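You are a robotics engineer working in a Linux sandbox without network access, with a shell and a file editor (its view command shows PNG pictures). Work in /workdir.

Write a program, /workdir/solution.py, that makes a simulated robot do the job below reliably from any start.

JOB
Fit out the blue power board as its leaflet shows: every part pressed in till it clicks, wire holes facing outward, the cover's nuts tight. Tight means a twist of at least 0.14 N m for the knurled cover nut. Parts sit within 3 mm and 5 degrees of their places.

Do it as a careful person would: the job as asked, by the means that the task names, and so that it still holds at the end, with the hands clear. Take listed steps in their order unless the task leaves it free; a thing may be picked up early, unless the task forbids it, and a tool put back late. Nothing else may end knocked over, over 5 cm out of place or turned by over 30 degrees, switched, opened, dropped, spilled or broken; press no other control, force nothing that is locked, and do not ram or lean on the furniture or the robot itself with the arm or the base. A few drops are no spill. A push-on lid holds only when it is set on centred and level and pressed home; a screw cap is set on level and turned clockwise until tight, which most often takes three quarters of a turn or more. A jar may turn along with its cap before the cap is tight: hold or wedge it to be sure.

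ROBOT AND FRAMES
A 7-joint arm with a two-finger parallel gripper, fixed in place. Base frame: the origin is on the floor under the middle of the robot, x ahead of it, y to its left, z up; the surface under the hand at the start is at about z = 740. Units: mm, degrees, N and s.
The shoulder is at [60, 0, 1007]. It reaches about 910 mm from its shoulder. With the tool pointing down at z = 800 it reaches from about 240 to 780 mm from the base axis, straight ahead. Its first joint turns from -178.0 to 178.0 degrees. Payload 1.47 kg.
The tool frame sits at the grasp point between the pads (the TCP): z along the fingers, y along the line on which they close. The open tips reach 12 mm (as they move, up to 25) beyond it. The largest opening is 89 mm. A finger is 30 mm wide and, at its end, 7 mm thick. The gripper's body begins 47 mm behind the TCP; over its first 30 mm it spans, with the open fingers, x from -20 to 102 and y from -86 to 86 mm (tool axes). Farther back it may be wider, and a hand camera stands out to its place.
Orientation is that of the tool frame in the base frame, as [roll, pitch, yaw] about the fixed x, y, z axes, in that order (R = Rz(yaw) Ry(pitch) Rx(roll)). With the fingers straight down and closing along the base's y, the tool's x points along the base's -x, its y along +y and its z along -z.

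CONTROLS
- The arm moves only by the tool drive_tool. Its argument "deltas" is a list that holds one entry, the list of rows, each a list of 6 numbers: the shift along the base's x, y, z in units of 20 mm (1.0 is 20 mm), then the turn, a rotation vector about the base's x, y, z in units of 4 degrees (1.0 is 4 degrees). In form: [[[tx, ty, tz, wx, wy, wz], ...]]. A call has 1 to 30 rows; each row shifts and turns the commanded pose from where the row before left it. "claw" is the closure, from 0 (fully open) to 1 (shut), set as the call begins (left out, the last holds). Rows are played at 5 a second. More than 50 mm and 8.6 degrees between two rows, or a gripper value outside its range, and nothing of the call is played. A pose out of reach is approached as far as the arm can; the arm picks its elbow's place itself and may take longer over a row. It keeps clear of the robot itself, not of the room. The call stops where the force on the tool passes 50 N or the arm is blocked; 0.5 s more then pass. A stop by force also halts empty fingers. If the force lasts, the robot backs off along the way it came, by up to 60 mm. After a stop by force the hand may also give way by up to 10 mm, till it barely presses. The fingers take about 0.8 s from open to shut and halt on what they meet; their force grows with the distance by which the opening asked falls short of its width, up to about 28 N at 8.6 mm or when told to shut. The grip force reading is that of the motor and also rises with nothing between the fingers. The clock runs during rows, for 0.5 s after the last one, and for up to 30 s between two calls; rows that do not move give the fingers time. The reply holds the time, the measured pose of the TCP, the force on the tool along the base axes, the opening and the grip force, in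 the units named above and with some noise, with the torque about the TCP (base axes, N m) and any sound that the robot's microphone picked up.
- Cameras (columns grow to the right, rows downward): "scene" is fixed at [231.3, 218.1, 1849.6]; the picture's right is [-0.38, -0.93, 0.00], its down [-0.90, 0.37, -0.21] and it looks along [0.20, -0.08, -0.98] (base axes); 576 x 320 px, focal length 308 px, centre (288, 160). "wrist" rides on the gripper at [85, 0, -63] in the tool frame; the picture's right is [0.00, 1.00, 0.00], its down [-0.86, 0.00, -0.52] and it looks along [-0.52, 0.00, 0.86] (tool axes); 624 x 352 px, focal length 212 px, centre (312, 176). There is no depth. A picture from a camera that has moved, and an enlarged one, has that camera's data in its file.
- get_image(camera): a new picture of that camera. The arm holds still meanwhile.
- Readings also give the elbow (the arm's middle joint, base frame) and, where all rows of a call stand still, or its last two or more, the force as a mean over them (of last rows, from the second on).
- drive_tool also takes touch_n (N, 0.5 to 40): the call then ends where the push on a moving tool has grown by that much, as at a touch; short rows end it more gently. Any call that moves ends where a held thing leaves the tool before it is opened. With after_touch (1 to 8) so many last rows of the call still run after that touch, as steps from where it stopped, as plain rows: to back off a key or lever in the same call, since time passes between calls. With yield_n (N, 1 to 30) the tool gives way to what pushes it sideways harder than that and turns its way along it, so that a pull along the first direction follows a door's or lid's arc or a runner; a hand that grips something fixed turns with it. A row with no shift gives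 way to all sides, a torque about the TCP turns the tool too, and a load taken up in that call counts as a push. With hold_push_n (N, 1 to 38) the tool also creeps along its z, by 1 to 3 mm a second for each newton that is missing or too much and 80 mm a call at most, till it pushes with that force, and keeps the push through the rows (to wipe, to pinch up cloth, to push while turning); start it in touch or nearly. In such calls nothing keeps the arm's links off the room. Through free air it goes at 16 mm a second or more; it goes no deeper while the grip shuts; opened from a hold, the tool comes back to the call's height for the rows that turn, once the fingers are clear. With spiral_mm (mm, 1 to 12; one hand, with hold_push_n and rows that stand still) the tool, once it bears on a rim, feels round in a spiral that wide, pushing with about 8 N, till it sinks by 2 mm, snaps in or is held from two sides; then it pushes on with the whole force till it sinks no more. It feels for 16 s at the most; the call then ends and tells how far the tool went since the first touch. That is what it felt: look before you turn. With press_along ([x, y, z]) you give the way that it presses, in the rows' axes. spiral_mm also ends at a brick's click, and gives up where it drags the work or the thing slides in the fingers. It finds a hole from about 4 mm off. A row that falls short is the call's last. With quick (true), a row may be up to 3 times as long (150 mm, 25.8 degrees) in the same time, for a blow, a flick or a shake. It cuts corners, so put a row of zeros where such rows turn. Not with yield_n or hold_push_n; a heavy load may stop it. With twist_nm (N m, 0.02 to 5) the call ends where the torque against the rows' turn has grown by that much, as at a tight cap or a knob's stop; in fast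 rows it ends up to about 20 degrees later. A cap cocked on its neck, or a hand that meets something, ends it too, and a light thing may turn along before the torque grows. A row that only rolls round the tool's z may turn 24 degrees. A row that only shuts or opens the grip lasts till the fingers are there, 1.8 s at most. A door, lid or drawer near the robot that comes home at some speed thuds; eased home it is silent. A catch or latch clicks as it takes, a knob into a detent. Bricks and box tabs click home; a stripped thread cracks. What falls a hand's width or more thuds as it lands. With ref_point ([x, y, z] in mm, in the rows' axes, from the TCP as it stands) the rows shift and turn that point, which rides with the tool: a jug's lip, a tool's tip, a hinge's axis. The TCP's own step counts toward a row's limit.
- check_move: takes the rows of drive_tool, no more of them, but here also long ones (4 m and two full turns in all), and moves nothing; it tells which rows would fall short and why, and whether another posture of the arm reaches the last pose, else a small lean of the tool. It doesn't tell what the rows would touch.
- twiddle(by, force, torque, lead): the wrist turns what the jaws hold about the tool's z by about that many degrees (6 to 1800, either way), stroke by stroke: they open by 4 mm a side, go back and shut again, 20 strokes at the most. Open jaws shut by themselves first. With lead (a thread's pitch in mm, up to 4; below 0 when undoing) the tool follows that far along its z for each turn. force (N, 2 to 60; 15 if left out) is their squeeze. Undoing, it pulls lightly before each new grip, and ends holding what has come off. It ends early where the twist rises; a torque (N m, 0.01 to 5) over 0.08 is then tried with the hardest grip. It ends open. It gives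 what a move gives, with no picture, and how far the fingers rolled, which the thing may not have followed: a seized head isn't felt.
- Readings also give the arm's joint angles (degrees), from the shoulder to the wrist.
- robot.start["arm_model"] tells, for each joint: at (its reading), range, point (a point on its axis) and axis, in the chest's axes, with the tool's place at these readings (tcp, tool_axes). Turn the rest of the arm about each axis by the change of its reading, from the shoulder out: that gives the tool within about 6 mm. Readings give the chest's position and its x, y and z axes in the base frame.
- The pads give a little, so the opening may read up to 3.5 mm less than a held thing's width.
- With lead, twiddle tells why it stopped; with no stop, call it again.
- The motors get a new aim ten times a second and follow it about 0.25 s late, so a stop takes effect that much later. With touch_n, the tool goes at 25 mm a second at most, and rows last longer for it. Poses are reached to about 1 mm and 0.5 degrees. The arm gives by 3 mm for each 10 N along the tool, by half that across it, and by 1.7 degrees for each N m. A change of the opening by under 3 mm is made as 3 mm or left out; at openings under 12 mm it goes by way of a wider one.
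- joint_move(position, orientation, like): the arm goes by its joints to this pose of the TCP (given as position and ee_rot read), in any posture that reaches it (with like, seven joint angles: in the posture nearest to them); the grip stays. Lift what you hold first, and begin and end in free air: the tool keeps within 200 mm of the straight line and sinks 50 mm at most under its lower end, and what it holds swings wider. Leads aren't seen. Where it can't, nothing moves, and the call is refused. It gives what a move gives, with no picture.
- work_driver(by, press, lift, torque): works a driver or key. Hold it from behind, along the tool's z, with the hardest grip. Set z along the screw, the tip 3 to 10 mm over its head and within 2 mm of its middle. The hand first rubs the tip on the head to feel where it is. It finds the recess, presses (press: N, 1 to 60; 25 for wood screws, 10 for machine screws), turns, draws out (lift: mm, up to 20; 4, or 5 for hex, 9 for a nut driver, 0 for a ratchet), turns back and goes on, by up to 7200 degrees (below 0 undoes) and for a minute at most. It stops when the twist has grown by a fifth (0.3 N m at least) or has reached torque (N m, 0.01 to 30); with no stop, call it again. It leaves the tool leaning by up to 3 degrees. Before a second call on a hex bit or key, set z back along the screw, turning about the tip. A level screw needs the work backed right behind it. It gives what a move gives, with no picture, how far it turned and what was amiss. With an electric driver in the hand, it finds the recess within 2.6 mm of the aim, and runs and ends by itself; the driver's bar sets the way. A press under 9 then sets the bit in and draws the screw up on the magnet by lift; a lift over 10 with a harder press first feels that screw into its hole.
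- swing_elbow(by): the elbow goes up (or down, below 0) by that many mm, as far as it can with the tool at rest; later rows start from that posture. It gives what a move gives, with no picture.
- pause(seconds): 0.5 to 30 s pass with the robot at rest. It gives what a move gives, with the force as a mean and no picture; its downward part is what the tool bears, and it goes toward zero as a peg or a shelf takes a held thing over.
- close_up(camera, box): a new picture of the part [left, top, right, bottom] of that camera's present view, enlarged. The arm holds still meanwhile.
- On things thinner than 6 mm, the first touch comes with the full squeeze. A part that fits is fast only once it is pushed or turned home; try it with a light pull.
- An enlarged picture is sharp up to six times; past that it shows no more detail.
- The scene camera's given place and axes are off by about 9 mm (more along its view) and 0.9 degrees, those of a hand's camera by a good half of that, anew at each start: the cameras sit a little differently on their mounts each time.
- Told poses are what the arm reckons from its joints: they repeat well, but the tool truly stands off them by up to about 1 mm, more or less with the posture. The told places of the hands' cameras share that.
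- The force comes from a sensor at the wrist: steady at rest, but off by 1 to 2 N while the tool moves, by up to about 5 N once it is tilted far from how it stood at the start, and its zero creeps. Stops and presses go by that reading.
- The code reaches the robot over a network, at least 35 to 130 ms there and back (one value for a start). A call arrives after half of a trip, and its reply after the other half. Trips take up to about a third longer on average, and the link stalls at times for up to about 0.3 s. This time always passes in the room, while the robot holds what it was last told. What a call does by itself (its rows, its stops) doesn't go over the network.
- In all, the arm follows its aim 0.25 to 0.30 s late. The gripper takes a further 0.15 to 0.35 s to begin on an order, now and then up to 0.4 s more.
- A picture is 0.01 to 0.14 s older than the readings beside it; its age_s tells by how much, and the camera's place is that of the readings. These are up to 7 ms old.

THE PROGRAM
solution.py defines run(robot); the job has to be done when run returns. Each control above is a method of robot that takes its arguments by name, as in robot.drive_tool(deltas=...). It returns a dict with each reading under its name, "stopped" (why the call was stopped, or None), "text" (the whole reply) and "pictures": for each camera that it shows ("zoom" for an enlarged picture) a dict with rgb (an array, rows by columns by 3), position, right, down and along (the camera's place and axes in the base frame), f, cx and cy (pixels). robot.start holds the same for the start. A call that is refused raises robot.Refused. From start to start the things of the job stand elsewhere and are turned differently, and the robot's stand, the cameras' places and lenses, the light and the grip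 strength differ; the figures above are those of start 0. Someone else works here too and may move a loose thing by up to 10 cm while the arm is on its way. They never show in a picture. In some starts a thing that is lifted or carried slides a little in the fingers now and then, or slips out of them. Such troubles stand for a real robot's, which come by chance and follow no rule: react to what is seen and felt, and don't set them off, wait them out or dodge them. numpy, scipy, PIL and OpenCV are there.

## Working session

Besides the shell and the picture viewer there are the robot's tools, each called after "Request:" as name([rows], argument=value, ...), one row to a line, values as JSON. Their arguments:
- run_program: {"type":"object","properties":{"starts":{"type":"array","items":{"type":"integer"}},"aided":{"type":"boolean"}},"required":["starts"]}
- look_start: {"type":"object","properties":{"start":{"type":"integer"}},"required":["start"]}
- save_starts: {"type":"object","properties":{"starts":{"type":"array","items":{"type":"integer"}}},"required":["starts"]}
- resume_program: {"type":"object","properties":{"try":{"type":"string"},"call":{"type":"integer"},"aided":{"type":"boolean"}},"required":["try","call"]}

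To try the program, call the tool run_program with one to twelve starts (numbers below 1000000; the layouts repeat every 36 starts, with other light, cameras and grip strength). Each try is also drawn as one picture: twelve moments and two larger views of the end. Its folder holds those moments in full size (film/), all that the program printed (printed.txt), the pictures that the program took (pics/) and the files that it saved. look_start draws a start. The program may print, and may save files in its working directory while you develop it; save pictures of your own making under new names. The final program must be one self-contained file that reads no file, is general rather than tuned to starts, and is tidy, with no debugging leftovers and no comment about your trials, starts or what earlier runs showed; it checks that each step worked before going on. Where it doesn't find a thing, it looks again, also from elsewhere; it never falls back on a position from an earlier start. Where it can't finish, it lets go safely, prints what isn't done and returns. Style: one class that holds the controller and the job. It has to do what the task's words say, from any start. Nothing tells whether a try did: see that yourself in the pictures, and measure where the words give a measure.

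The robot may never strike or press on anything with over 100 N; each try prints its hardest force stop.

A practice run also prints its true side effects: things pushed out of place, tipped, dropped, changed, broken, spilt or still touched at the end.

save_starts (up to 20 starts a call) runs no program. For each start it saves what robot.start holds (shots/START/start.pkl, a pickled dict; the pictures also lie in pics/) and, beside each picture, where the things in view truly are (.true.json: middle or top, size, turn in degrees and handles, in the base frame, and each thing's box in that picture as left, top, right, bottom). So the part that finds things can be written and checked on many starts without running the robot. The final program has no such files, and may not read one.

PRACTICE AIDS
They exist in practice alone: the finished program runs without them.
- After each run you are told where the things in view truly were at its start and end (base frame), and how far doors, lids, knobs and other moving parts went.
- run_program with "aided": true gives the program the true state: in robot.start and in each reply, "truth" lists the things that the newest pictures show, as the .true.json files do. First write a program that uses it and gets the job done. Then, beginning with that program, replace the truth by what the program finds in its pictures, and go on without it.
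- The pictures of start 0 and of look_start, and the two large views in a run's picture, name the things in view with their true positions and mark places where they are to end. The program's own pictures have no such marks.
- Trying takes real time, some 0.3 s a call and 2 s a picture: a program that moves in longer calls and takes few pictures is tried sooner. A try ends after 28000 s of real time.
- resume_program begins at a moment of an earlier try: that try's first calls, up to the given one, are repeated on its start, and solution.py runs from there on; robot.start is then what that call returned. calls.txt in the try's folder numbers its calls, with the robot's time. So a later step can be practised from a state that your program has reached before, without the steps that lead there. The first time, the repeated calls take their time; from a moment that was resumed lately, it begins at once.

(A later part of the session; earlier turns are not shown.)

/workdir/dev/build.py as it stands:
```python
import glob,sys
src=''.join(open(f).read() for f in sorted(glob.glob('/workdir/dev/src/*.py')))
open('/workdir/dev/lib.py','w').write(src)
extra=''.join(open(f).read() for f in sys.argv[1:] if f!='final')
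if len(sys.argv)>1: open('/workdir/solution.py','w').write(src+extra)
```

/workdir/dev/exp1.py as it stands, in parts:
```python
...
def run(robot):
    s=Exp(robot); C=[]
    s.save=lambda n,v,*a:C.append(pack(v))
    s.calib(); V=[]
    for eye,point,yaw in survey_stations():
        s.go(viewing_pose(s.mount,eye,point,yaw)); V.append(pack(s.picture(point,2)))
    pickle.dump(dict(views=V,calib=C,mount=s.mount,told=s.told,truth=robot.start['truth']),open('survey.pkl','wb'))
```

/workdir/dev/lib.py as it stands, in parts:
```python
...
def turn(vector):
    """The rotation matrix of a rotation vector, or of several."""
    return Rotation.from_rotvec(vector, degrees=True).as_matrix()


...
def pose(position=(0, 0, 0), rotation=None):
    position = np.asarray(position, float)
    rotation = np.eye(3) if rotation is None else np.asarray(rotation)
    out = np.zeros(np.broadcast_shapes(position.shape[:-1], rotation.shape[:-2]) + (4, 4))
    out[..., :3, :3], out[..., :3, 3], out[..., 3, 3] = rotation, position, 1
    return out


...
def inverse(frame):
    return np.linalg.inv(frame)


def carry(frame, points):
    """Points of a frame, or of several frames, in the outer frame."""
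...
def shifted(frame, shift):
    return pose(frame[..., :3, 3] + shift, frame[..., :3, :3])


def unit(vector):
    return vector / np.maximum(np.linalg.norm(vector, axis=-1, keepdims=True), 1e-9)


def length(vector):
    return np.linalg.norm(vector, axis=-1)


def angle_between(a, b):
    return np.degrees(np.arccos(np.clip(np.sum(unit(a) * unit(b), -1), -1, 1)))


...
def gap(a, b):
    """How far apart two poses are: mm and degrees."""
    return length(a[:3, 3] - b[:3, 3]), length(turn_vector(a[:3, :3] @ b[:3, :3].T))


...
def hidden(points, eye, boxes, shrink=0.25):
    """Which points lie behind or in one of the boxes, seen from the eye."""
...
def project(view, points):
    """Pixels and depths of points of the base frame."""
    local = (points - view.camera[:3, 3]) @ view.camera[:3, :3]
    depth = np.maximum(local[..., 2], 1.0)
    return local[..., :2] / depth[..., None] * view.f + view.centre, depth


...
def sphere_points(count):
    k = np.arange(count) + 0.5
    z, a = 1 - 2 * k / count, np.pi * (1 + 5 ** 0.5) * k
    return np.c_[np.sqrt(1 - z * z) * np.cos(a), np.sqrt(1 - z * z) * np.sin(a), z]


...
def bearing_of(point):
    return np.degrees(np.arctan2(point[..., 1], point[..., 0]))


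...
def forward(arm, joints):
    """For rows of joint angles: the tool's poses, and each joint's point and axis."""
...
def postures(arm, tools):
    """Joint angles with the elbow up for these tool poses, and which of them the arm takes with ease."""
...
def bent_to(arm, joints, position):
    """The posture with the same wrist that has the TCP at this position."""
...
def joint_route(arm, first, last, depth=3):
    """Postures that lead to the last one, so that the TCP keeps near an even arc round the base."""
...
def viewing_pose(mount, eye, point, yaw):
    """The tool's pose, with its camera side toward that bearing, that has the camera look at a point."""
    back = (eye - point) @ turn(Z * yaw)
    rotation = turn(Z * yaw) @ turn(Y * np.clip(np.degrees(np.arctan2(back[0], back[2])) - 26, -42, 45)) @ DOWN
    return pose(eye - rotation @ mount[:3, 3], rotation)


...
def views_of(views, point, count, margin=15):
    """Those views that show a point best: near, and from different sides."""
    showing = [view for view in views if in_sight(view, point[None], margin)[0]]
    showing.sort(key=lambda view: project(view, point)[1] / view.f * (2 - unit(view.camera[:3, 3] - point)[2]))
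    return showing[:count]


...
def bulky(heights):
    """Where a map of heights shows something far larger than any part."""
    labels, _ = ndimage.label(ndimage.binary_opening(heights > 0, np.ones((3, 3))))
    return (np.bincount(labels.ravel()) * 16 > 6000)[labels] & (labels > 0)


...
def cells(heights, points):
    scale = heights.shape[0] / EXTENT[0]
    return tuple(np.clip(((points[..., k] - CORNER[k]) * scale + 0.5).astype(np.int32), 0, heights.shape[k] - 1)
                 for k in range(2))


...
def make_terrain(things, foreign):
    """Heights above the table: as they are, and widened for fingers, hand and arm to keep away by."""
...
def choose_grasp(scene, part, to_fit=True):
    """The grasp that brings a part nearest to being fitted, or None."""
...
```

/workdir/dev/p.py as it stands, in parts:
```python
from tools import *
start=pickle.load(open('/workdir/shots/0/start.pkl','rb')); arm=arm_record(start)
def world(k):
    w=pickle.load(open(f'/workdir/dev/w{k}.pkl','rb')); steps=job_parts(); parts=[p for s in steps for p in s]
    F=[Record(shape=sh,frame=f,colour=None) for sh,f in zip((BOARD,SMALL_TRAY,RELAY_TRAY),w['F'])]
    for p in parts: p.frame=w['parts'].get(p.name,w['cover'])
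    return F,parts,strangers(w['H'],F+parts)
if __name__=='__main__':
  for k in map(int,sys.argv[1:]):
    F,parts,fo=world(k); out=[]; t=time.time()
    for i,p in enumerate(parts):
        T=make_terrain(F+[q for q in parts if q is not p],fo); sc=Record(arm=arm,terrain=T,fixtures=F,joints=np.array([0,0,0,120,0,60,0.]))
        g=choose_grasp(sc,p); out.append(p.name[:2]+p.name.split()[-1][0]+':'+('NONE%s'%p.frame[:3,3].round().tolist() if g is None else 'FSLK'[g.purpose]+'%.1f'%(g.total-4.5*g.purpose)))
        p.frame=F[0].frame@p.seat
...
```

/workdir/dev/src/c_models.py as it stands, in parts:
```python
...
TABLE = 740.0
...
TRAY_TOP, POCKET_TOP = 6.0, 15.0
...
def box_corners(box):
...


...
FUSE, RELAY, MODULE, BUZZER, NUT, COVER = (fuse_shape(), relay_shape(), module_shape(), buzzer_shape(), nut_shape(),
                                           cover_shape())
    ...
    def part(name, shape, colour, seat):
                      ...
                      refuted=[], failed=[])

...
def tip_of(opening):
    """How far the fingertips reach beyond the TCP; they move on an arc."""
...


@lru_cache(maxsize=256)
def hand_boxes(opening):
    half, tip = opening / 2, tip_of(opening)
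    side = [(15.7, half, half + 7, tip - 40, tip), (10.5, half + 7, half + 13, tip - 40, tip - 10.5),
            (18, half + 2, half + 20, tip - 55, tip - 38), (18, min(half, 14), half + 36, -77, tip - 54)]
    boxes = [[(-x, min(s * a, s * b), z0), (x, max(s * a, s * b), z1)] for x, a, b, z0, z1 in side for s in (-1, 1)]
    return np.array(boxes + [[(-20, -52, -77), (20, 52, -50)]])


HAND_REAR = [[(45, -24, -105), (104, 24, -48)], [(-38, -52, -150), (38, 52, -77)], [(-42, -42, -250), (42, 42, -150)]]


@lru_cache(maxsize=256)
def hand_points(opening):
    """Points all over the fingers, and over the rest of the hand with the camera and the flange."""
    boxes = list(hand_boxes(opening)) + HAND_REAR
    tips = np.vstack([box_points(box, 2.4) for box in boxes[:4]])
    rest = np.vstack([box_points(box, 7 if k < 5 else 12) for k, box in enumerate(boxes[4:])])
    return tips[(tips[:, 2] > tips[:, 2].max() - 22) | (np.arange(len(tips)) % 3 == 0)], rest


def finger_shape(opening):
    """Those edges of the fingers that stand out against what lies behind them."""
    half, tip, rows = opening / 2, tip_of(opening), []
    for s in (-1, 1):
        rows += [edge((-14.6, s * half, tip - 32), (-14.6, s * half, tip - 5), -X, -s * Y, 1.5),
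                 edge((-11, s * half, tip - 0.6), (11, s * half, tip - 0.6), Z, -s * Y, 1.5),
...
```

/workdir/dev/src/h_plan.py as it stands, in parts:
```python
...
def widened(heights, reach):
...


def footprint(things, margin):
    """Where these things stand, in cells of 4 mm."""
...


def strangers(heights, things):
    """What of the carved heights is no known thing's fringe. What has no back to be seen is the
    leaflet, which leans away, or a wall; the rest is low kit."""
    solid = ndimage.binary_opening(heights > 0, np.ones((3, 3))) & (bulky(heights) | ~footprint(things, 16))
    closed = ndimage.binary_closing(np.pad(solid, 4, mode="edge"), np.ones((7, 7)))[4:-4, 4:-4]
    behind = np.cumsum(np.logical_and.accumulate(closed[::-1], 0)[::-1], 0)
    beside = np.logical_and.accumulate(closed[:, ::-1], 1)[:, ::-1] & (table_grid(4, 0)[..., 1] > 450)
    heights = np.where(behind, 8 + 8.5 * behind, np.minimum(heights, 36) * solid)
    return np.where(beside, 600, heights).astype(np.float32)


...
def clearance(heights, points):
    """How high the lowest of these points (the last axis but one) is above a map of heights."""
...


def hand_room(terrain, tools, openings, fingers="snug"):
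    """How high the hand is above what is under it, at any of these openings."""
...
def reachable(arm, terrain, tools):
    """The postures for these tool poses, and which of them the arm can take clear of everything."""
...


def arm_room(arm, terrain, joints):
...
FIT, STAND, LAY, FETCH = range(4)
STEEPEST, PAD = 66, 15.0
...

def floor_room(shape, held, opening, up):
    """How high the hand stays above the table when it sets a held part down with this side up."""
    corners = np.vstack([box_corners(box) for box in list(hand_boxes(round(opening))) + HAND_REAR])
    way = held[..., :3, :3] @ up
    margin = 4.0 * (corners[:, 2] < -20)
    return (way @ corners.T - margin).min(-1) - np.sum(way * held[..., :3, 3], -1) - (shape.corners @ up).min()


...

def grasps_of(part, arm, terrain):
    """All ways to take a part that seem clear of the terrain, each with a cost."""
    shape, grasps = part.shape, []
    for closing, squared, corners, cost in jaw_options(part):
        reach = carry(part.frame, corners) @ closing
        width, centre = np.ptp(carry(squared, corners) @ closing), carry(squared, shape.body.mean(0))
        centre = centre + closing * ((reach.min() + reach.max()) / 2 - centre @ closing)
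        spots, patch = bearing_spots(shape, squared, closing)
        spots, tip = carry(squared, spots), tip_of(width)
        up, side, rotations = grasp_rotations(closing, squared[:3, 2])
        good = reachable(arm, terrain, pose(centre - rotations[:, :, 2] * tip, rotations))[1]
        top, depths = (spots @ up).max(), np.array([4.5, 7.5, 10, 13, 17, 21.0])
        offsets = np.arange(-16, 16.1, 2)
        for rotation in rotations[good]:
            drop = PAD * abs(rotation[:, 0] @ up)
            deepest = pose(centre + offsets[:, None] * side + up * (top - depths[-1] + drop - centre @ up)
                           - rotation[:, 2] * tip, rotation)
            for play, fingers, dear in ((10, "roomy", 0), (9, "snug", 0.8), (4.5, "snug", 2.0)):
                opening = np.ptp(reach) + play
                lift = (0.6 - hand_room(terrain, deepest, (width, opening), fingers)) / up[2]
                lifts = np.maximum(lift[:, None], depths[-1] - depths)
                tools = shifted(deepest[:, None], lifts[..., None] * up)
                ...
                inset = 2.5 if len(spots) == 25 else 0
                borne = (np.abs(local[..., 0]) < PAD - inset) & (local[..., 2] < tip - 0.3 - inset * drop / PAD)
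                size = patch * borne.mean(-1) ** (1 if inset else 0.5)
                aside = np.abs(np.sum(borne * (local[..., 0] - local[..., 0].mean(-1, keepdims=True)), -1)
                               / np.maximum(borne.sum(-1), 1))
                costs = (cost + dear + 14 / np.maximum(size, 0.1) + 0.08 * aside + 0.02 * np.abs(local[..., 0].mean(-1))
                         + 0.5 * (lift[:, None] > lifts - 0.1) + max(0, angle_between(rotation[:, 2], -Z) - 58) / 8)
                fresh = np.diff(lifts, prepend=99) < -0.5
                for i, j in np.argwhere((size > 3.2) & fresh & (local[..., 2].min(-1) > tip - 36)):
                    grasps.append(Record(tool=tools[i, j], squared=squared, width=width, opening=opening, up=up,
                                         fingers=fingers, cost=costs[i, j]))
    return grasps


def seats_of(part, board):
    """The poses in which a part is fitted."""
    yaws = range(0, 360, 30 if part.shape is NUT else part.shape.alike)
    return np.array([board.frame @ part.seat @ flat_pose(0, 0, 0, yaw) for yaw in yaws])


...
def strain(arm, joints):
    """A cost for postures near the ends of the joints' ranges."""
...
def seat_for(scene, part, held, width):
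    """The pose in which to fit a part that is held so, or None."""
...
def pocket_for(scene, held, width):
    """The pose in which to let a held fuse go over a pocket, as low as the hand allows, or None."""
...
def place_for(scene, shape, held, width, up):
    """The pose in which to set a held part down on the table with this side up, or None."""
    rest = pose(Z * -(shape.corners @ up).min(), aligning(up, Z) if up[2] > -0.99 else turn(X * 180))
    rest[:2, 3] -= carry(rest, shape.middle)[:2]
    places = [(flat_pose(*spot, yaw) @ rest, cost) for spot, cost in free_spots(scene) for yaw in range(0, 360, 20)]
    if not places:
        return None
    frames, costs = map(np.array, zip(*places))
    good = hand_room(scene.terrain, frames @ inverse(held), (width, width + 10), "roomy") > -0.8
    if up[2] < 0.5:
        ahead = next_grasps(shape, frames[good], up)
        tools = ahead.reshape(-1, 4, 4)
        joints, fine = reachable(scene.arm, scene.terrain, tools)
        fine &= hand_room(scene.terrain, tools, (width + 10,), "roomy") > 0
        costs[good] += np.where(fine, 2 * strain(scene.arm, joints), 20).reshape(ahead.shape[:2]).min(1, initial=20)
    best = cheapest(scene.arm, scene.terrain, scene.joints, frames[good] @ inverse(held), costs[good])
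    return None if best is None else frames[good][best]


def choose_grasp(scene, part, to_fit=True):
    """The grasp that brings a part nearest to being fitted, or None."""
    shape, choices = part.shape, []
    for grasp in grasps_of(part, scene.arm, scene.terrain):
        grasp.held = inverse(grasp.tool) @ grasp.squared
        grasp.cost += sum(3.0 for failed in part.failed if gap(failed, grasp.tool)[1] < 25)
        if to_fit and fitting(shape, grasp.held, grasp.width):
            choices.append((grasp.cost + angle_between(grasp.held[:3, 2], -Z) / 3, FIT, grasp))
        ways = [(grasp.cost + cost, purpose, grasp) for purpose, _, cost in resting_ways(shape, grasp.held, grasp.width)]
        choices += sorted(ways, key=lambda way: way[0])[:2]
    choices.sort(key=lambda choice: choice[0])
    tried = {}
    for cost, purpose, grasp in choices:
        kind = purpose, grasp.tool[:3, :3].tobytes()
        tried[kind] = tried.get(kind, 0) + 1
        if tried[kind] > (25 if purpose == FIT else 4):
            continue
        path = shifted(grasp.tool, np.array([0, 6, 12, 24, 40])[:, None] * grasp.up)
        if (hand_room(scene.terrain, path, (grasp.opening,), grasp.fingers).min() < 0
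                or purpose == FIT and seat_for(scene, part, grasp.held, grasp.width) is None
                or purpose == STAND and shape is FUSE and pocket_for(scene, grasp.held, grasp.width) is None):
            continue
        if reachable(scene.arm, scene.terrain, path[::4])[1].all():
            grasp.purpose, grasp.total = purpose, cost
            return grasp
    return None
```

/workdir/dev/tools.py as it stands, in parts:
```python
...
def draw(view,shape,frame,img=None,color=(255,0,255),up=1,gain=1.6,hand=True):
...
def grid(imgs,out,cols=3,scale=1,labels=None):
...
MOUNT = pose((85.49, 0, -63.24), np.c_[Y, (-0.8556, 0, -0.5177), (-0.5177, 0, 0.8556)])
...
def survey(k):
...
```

```bash
cd /workdir/dev; cat > q.py <<'E'
from p import *
import cProfile,pstats
F,parts,fo=world(14)
def f():
  for i in (1,7,9,14,16):
    p=parts[i]; T=make_terrain(F+[q for q in parts if q is not p],fo); sc=Record(arm=arm,terrain=T,fixtures=F,joints=np.array([0,0,0,120,0,60,0.])); t=time.time(); choose_grasp(sc,p); print(p.name,time.time()-t)
cProfile.run('f()','prof'); pstats.Stats('prof').sort_stats('cumtime').print_stats(16)
E
export OMP_NUM_THREADS=1 OPENBLAS_NUM_THREADS=1; python3 q.py | cut -c1-120 | grep -v '^$'
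```

```text
orange fuse 1.4564266204833984
left nut 7.049346208572388
black relay 25.878188848495483
module 8.597563982009888
2 pole terminal 12.257003784179688
Fri Dec 25 18:03:20 2026    prof
         49702449 function calls (49702441 primitive calls) in 55.515 seconds
   Ordered by: cumulative time
   List reduced from 273 to 16 due to restriction <16>
   ncalls  tottime  percall  cumtime  percall filename:lineno(function)
        1    0.000    0.000   55.515   55.515 {built-in method builtins.exec}
        1    0.000    0.000   55.514   55.514 <string>:1(<module>)
        1    0.096    0.096   55.514   55.514 /workdir/dev/q.py:4(f)
        5    0.571    0.114   55.143   11.029 /workdir/dev/lib.py:1447(choose_grasp)
   206781    1.513    0.000   38.888    0.000 /workdir/dev/lib.py:1291(resting_ways)
   123614    1.813    0.000   22.957    0.000 /workdir/dev/lib.py:1276(floor_room)
  1483373   11.069    0.000   18.609    0.000 /workdir/dev/lib.py:254(box_corners)
   693917    2.680    0.000   17.132    0.000 /workdir/dev/lib.py:62(angle_between)
  1399509    3.150    0.000    9.434    0.000 /workdir/dev/lib.py:54(unit)
        5    0.885    0.177    9.165    1.833 /workdir/dev/lib.py:1309(grasps_of)
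 11899286    7.550    0.000    7.550    0.000 {built-in method numpy.array}
     4460    0.048    0.000    6.196    0.001 /workdir/dev/lib.py:1204(hand_room)
   102799    0.285    0.000    4.905    0.000 /workdir/dev/lib.py:1302(fitting)
   127149    3.347    0.000    3.611    0.000 /workdir/dev/lib.py:41(carry)
    13446    1.913    0.000    3.221    0.000 /workdir/dev/lib.py:1199(clearance)
```

```bash
cd /workdir/dev; python3 - <<'E'
s=open('src/h_plan.py').read()
a=s.index('def floor_room'); b=s.index('def grasps_of')
s=s[:a]+'''@lru_cache(maxsize=256)
def hand_corners(opening):
    return np.vstack([box_corners(box) for box in list(hand_boxes(opening)) + HAND_REAR])


def resting_ways(shape, held, width):
    """How a part can be put down from these holds, which differ by shifts only: the purpose, the side
    that is then up, a cost, and from which holds the hand stays above the table (or a fuse's pocket)."""
    sides = [unit(-held[0, 2, :3] * (1, 1, 0) + 1e-6 * X)] if shape.radial else [X, -X, Y, -Y][:2 if shape is FUSE else 4]
    corners = hand_corners(round(width))
    for purpose, up in [(STAND, Z)] + [(LAY, side) for side in sides] + [(FETCH, -Z)] * (shape is not FUSE):
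        way = held[0, :3, :3] @ up
        tilt = angle_between(way, -Z)
        if tilt < 56 and abs(way[1]) < 0.3:
            room = (corners @ way - 4 * (corners[:, 2] < -20)).min() - held[:, :3, 3] @ way - (shape.corners @ up).min()
            least = 1.2 if shape is not FUSE else -5.5 if purpose == STAND else -0.3
            yield purpose, up, 4.5 * purpose + max(0, tilt - 30) / 12, room > least


def fitting(shape, held, width):
    """From which holds a part can be pressed in from above."""
    tips = carry(inverse(held), [(side * PAD, 0, tip_of(width)) for side in (-1, 1)])
    return (angle_between(held[..., :3, 2], -Z) < 13) & (tips[..., 2].min(-1) > (2.5 if shape.pins else 1.8))


'''+s[b:]
s=s.replace('''    """All ways to take a part that seem clear of the terrain, each with a cost."""
    shape, grasps = part.shape, []
''','''    """The ways to take a part that seem clear of the terrain, in bundles that differ by shifts only."""
    shape = part.shape
''')
a=s.index('                for i, j in np.argwhere((size'); b=s.index('def seats_of')
s=s[:a]+'''                good = (size > 3.2) & fresh & (local[..., 2].min(-1) > tip - 36)
                if good.any():
                    yield Record(tools=tools[good], costs=costs[good], squared=squared, width=width, opening=opening,
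                                 up=up, fingers=fingers)
                if lift.min() < 1:
                    break


'''+s[b:]
s=s.replace("        good = reachable(arm, terrain, pose(centre - rotations","        within_reach = reachable(arm, terrain, pose(centre - rotations").replace("in rotations[good]:","in rotations[within_reach]:")
a=s.index('def choose_grasp')
s=s[:a]+'''def choose_grasp(scene, part, to_fit=True):
    """The grasp that brings a part nearest to being fitted, or None."""
    shape, choices = part.shape, []
    for bundle in grasps_of(part, scene.arm, scene.terrain):
        held = inverse(bundle.tools) @ bundle.squared
        costs = bundle.costs + sum(3.0 for failed in part.failed if gap(failed, bundle.tools[0])[1] < 25)
        ways = list(resting_ways(shape, held, bundle.width))
        ways.append((FIT, Z, angle_between(held[0, :3, 2], -Z) / 3, fitting(shape, held, bundle.width) & to_fit))
        for purpose, _, cost, good in ways:
            best = np.flatnonzero(good)[np.argsort(costs[good])][:30 if purpose == FIT else 3]
            choices += [(costs[k] + cost, purpose, bundle, bundle.tools[k], held[k]) for k in best]
    for cost, purpose, bundle, tool, held in sorted(choices, key=lambda choice: choice[0])[:1500]:
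        path = shifted(tool, np.array([0, 6, 12, 24, 40])[:, None] * bundle.up)
        if (hand_room(scene.terrain, path, (bundle.opening,), bundle.fingers).min() < 0
                or purpose == FIT and seat_for(scene, part, held, bundle.width) is None
                or purpose == STAND and shape is FUSE and pocket_for(scene, held, bundle.width) is None):
            continue
        if reachable(scene.arm, scene.terrain, path[::4])[1].all():
            return Record(tool=tool, held=held, purpose=purpose, cost=cost, width=bundle.width, opening=bundle.opening,
                          up=bundle.up)
    return None


'''
open('src/h_plan.py','w').write(s)
s=open('p.py').read().replace('g.total','g.cost')
open('p.py','w').write(s)
E
python3 build.py; export OMP_NUM_THREADS=1 OPENBLAS_NUM_THREADS=1; (timeout 550 python3 p.py 14 0 3 4 5 11 > o1.txt 2>&1 & timeout 550 python3 p.py 12 20 24 27 28 31 > o2.txt 2>&1; wait); cat o1.txt o2.txt
```

```text
14 43 puf:L5.0 orf:S6.9 brf:L3.6 ref:S9.0 blf:S6.6 yef:S9.9 coc:F1.0 len:F1.8 rin:F4.0 blr:S3.2 grr:S3.7 yer:S3.2 ter:L0.7 bub:F1.5 mom:S1.3 6 t:S2.3 2 t:L1.3 4 t:S4.0 3 t:L1.2 5 t:S4.1
0 39 puf:L2.7 orf:L2.8 brf:S7.9 ref:F1.9 blf:L4.3 yef:NONE[469.0, -218.0, 754.0] coc:F1.0 len:F1.6 rin:F1.6 blr:L0.6 grr:S1.2 yer:S2.7 ter:S2.4 bub:F1.3 mom:F0.6 6 t:S4.4 2 t:S3.8 4 t:L1.2 3 t:S4.7 5 t:S2.7
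3 41 puf:F5.5 orf:L2.9 brf:L4.5 ref:L3.9 blf:L2.9 yef:S5.3 coc:F1.0 len:F1.6 rin:F1.7 blr:S1.4 grr:L0.6 yer:L0.6 ter:S1.3 bub:K1.1 mom:F0.6 6 t:S2.6 2 t:S2.1 4 t:L1.5 3 t:S2.6 5 t:S2.6
4 39 puf:L5.5 orf:S5.5 brf:NONE[828.0, -54.0, 740.0] ref:L2.5 blf:L3.2 yef:L3.2 coc:F1.0 len:F1.6 rin:F1.8 blr:S2.3 grr:S1.5 yer:S1.8 ter:L0.7 bub:F3.6 mom:F1.1 6 t:L1.2 2 t:S2.2 4 t:S2.3 3 t:S1.8 5 t:L1.1
5 44 puf:L3.1 orf:S4.7 brf:S6.9 ref:S7.2 blf:S5.2 yef:S5.3 coc:F1.0 len:F1.7 rin:F1.6 blr:L1.8 grr:S1.4 yer:L0.6 ter:L3.1 bub:F1.3 mom:F0.6 6 t:S4.5 2 t:S4.7 4 t:S2.5 3 t:S4.6 5 t:S2.0
11 58 puf:L3.6 orf:S5.7 brf:S6.9 ref:S4.6 blf:L10.2 yef:L8.9 coc:F1.0 len:F1.6 rin:F1.6 blr:L0.6 grr:S1.7 yer:S1.4 ter:S1.3 bub:L4.8 mom:F0.6 6 t:S1.6 2 t:S4.7 4 t:S2.4 3 t:S4.5 5 t:S2.0
12 41 puf:S6.5 orf:S6.6 brf:L6.5 ref:S5.1 blf:L6.4 yef:NONE[764.0, 53.0, 747.0] coc:F1.0 len:F1.7 rin:F1.6 blr:S1.6 grr:S1.3 yer:S2.7 ter:S2.0 bub:S1.1 mom:F1.8 6 t:L1.5 2 t:S4.5 4 t:S4.6 3 t:S2.0 5 t:S2.2
20 37 puf:S5.6 orf:L5.2 brf:L2.9 ref:S4.6 blf:L2.9 yef:S4.5 coc:F1.0 len:F1.6 rin:F1.7 blr:F0.6 grr:S4.4 yer:S2.0 ter:S1.4 bub:F1.3 mom:F0.9 6 t:S2.5 2 t:S2.5 4 t:L1.2 3 t:S4.9 5 t:S4.2
24 37 puf:NONE[803.0, -219.0, 741.0] orf:L3.2 brf:L3.2 ref:S3.4 blf:L4.2 yef:L3.5 coc:F1.0 len:NONE[870.0, -135.0, 738.0] rin:F1.8 blr:L0.6 grr:S1.5 yer:L0.8 ter:S3.6 bub:F1.2 mom:F0.6 6 t:S2.5 2 t:S3.9 4 t:S2.7 3 t:S2.5 5 t:L1.5
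27 38 puf:L10.4 orf:L9.8 brf:S4.6 ref:L4.6 blf:S5.2 yef:S4.2 coc:F1.0 len:K3.2 rin:F1.6 blr:S1.7 grr:S1.3 yer:L0.6 ter:S1.5 bub:F1.2 mom:F0.6 6 t:L1.2 2 t:L1.1 4 t:S2.6 3 t:S1.9 5 t:L1.2
28 38 puf:L2.7 orf:L2.6 brf:L4.5 ref:S5.5 blf:S10.0 yef:S5.3 coc:F1.0 len:F1.6 rin:F2.1 blr:S1.6 grr:F0.6 yer:S1.4 ter:S2.1 bub:S4.6 mom:F0.6 6 t:L1.2 2 t:K1.3 4 t:L1.3 3 t:S2.5 5 t:L1.2
31 53 puf:L3.3 orf:S4.3 brf:L8.6 ref:NONE[755.0, -370.0, 740.0] blf:L2.8 yef:L4.5 coc:F1.0 len:F1.8 rin:F1.6 blr:L0.7 grr:S1.4 yer:L0.7 ter:S1.3 bub:F1.5 mom:F0.6 6 t:S4.7 2 t:L1.1 4 t:S3.8 3 t:S4.5 5 t:L7.5
```

```bash
cd /workdir/dev; cat > q.py <<'E'
from p import *
A=[];B=[]
for k,n in ((0,'yellow fuse'),(4,'brown fuse'),(12,'yellow fuse'),(24,'purple fuse'),(24,'left nut'),(31,'red fuse'),(27,'purple fuse')):
    F,parts,fo=world(k); p=[q for q in parts if q.name==n][0]; T=make_terrain(F+parts,fo); c=carry(p.frame,p.shape.middle); i,j=cells(T.fine,c)
    A.append(cv2.resize(cv2.applyColorMap((np.sqrt(T.fine[i-50:i+50,j-50:j+50]/60).clip(0,1)*255).astype(np.uint8),cv2.COLORMAP_TURBO)[::-1,::-1,::-1],None,fx=2,fy=2,interpolation=0))
    v=views_of(survey(k).views,c,1)[0]; im=draw(v,p.shape,p.frame,up=2,gain=1.2); B.append(cv2.getRectSubPix(im,(200,200),tuple((project(v,c)[0]*2).tolist()))); print(k,n,c,p.frame[2,:3])
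grid(A+B,'/workdir/pics/a.png',7)
E
python3 q.py
```

```text
0 yellow fuse [ 468.75 -217.92  750.83] [-0.03  0.   -1.  ]
4 brown fuse [827.09 -56.22 739.88] [1.   0.02 0.04]
12 yellow fuse [761.96  52.99 745.44] [ 0.87  0.01 -0.49]
24 purple fuse [ 802.89 -216.2   740.62] [1.   0.01 0.03]
24 left nut [ 869.5  -135.21  744.25] [ 0.01 -0.    1.  ]
31 red fuse [ 752.15 -368.44  739.66] [ 1.   -0.01  0.04]
27 purple fuse [ 529.49 -255.06  748.14] [1.   0.01 0.02]
```

View /workdir/pics/a.png

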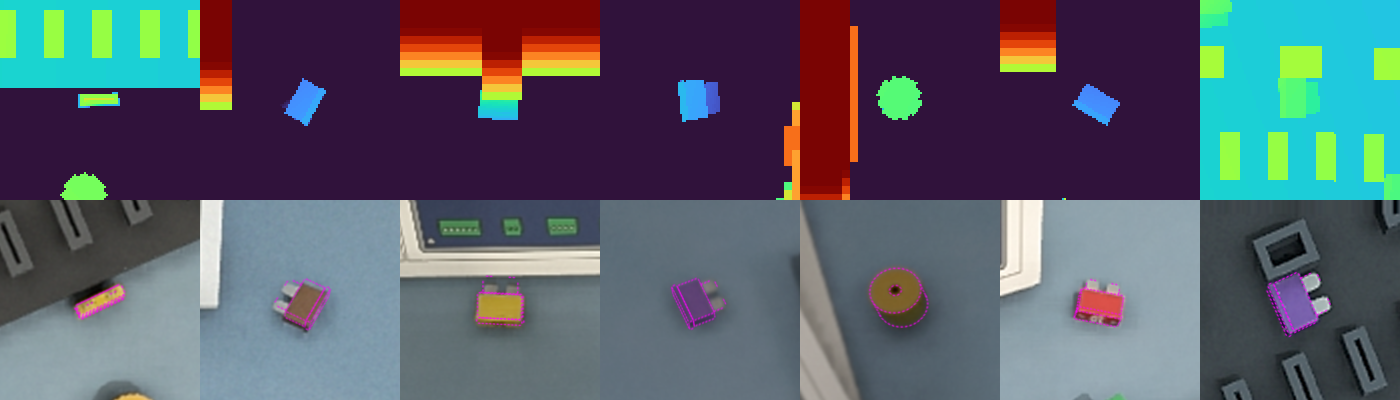

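```bash
cd /workdir/dev; python3 - <<'E'
s=open('src/h_plan.py').read()
s=s.replace('''    solid = ndimage.binary_opening(heights > 0, np.ones((3, 3))) & (bulky(heights) | ~footprint(things, 16))
''','''    solid = (heights > 0) & ~footprint(things, 8) & (bulky(heights) | ~footprint(things, 16))
    solid = ndimage.binary_opening(solid, np.ones((3, 3)))
''')
s=s.replace('''            least = 1.2 if shape is not FUSE else -5.5 if purpose == STAND else -0.3
            yield purpose, up, 4.5 * purpose + max(0, tilt - 30) / 12, room > least
''','''            fall = np.maximum(0, (1.2 if shape is not FUSE else -5.5 if purpose == STAND else 0) - room)
            yield purpose, up, 4.5 * purpose + max(0, tilt - 30) / 12 + fall / 2, fall < (11 if purpose == LAY else 0.5)
''').replace(" + [(FETCH, -Z)] * (shape is not FUSE):"," + [(FETCH, -Z)]:")
s=s.replace('''that is then up, a cost, and from which holds the hand stays above the table (or a fuse's pocket)."""''','''that is then up, their costs, and from which of them the hand gets it near enough to the table."""''')
s=s.replace('''            best = np.flatnonzero(good)[np.argsort(costs[good])][:30 if purpose == FIT else 3]
            choices += [(costs[k] + cost, purpose, bundle, bundle.tools[k], held[k]) for k in best]''','''            total = costs + cost
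            best = np.flatnonzero(good)[np.argsort(total[good])][:30 if purpose == FIT else 3]
            choices += [(total[k], purpose, bundle, bundle.tools[k], held[k]) for k in best]''')
s=s.replace('''    good = hand_room(scene.terrain, frames @ inverse(held), (width, width + 10), "roomy") > -0.8
''','''    lift = np.maximum(0, -hand_room(scene.terrain, frames @ inverse(held), (width, width + 10), "roomy"))
    good = lift < min(lift.min(), 13) + 0.5
    frames = shifted(frames, lift[:, None] * Z)
''')
s+='''def on_support(shape, frame, terrain):
    """A pose that was seen to sink into the table or a tray's floor, raised onto it."""
    corners = carry(frame, np.vstack(shape.hulls + [shape.corners[shape.corners[:, 2] < 0]]))
    floor = TABLE + np.minimum(-widened(-terrain.fine, 3)[cells(terrain.fine, corners)], TRAY_TOP)
    return shifted(frame, Z * max(0, (floor - corners[:, 2]).max()))


# ---------------------------------------------------------------- viewpoints and routes

def in_the_open(terrain, tools, opening, load=None):
    """How high the hand, and the points of what it carries, are above all that is near them."""
    points = hand_points(round(opening))[1][::2]
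    points = np.vstack([points, hand_corners(round(opening))] + ([] if load is None else [load]))
    return clearance(terrain.wide, carry(tools, points))


def viewpoints(scene, mount, point, radius, distance, count):
    """Tool poses from which the camera sees a ball about a point from different sides."""
    ways = np.array([turn(Z * azimuth) @ turn(Y * polar)[:, 2] for polar in (12, 32, 46) for azimuth in range(0, 360, 30)])
    spans = np.arange(radius, distance, 3.0)
    hidden_by = -clearance(scene.terrain.snug, point + spans[:, None] * ways[:, None])
    tools, looks, costs = [], [], []
    for way, blocked in zip(ways, hidden_by):
        for yaw in (0, 60, -60, 120, -120, 180):
            for far in (1, 1.3):
                tool = viewing_pose(mount, point + way * distance * far, point, bearing_of(point) + yaw)
                x, y, z = carry(inverse(tool @ mount), point)
                eyes = carry(inverse(tool), point + 0.8 * radius * sphere_points(12))
                if abs(x) < 0.75 * z and -0.6 * z < y < 0.3 * z and not hidden(eyes, mount[:3, 3], hand_boxes(88.8)).any():
                    tools.append(tool), looks.append(way)
                    costs.append(np.clip(blocked + 3, 0, 9) / 3 + 3 * (far - 1) + abs(x / z) / 2)
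    tools, looks, costs = map(np.array, (tools, looks, costs))
    joints, good = reachable(scene.arm, scene.terrain, tools)
    good &= in_the_open(scene.terrain, tools, 88.8) > 25
    chosen, last, spread = [], scene.joints, np.full(len(tools), 48.0)
    for _ in range(count * good.any()):
        total = costs + strain(scene.arm, joints) + np.abs(joints - last).max(1) / 130 - spread / 12
        best = np.argmin(np.where(good, total - (not chosen) * (looks[:, 2] < 0.9), np.inf))
        chosen.append(tools[best])
        last, spread = joints[best], np.minimum(spread, angle_between(looks, looks[best]))
    return chosen


def way_out(scene, tool, opening, load, height):
    """Tool poses that lead up to a height and then away from tall things, ending in the open."""
    above = shifted(tool, Z * max(0, TABLE + height - carry(tool, np.vstack([hand_corners(round(opening)), load]))[:, 2].min()))
    inward = unit((np.array([430, 0, 0]) - above[:3, 3]) * (1, 1, 0))
    tries = shifted(above, np.array([inward * far + Z * up for far in (0, 25, 50, 90, 140) for up in (0, 30)]))
    room = np.minimum(in_the_open(scene.terrain, tries, opening, load) - 15, 0) - 99 * ~reachable(scene.arm, scene.terrain, tries)[1]
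    return [above, tries[np.argmax(room)]]


def route_to(scene, target, opening, load):
    """Postures that lead from the arm's present one to a pose in the open, clear of everything."""
    arm, last, best = scene.arm, postures(scene.arm, target[None])[0][0], (-np.inf, None)
    ends = forward(arm, np.array([scene.joints, last]))[0][:, :3, 3]
    for inward, up in ((0, 0), (40, 50), (100, 120), (170, 220)):
        stops = [bent_to(arm, joints, end * np.r_[[max(1 - inward / length(end[:2]), min(1, 380 / length(end[:2])))] * 2, 1] + Z * up)
                 for joints, end in zip((scene.joints, last), ends)] * bool(up)
        route = [scene.joints]
        for stop in stops + [last]:
            route += joint_route(arm, route[-1], stop)
        path = np.vstack([np.linspace(a, b, int(np.abs(b - a).max() / 4) + 2) for a, b in zip(route, route[1:])])
        room = min(in_the_open(scene.terrain, forward(arm, path)[0], opening, load).min(), arm_room(arm, scene.terrain, path).min() + 20)
        best = max(best, (room, route[1:]), key=lambda pair: pair[0])
        if room > 10:
            break
    return best[1]


'''
open('src/h_plan.py','w').write(s)
s=open('p.py').read().replace("        g=choose_grasp","        p.frame=on_support(p.shape,p.frame,T); V=viewpoints(sc,MOUNT,carry(p.frame,p.shape.middle),p.shape.radius,190,3) if p.colour else None\n        if V is not None:\n            E=[unit(carry(v,MOUNT[:3,3])-p.frame[:3,3]) for v in V]; m=min([angle_between(E[a],E[a-1]) for a in range(len(E))],default=0)\n            if m<35: out.append('VIEW%d'%m)\n        g=choose_grasp")
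open('p.py','w').write(s)
E
python3 build.py; export OMP_NUM_THREADS=1 OPENBLAS_NUM_THREADS=1; (timeout 550 python3 p.py 14 0 3 4 5 11 > o1.txt 2>&1 & timeout 550 python3 p.py 12 20 24 27 28 31 > o2.txt 2>&1; wait); cat o1.txt o2.txt | python3 -c "
import sys,re
for l in sys.stdin:
    print(l.split()[:2], re.findall(r'VIEW\d+ [^:]*|\w+:NONE\[[^\]]*\]|\w+:K[\d.]+|\w+:[FSL](?:[7-9]|\d\d)\.\d',l) if l[0].isdigit() else l)"
```

```text
['14', '63'] ['VIEW33 orf', 'brf:S8.0', 'ref:S8.7', 'yef:S9.4', 'VIEW26 mom']
['0', '60'] ['yef:K1.4', 'VIEW30 6 t']
['3', '62'] []
['4', '59'] ['VIEW33 puf', 'VIEW33 yef', 'VIEW27 grr']
['5', '63'] ['VIEW33 yer', 'VIEW33 5 t']
['11', '62'] ['VIEW34 puf', 'yef:L8.9']
['12', '62'] ['blf:S7.6', 'VIEW33 bub']
['20', '55'] []
['24', '57'] ['puf:S9.1', 'blf:S7.0', 'VIEW19 len', 'VIEW30 grr']
['27', '60'] ['puf:L10.4', 'orf:L9.9', 'len:K2.6']
['28', '58'] ['blf:S10.0', 't:K1.3', 'VIEW27 3 t']
['31', '57'] ['brf:L8.5', 't:L7.4']
```

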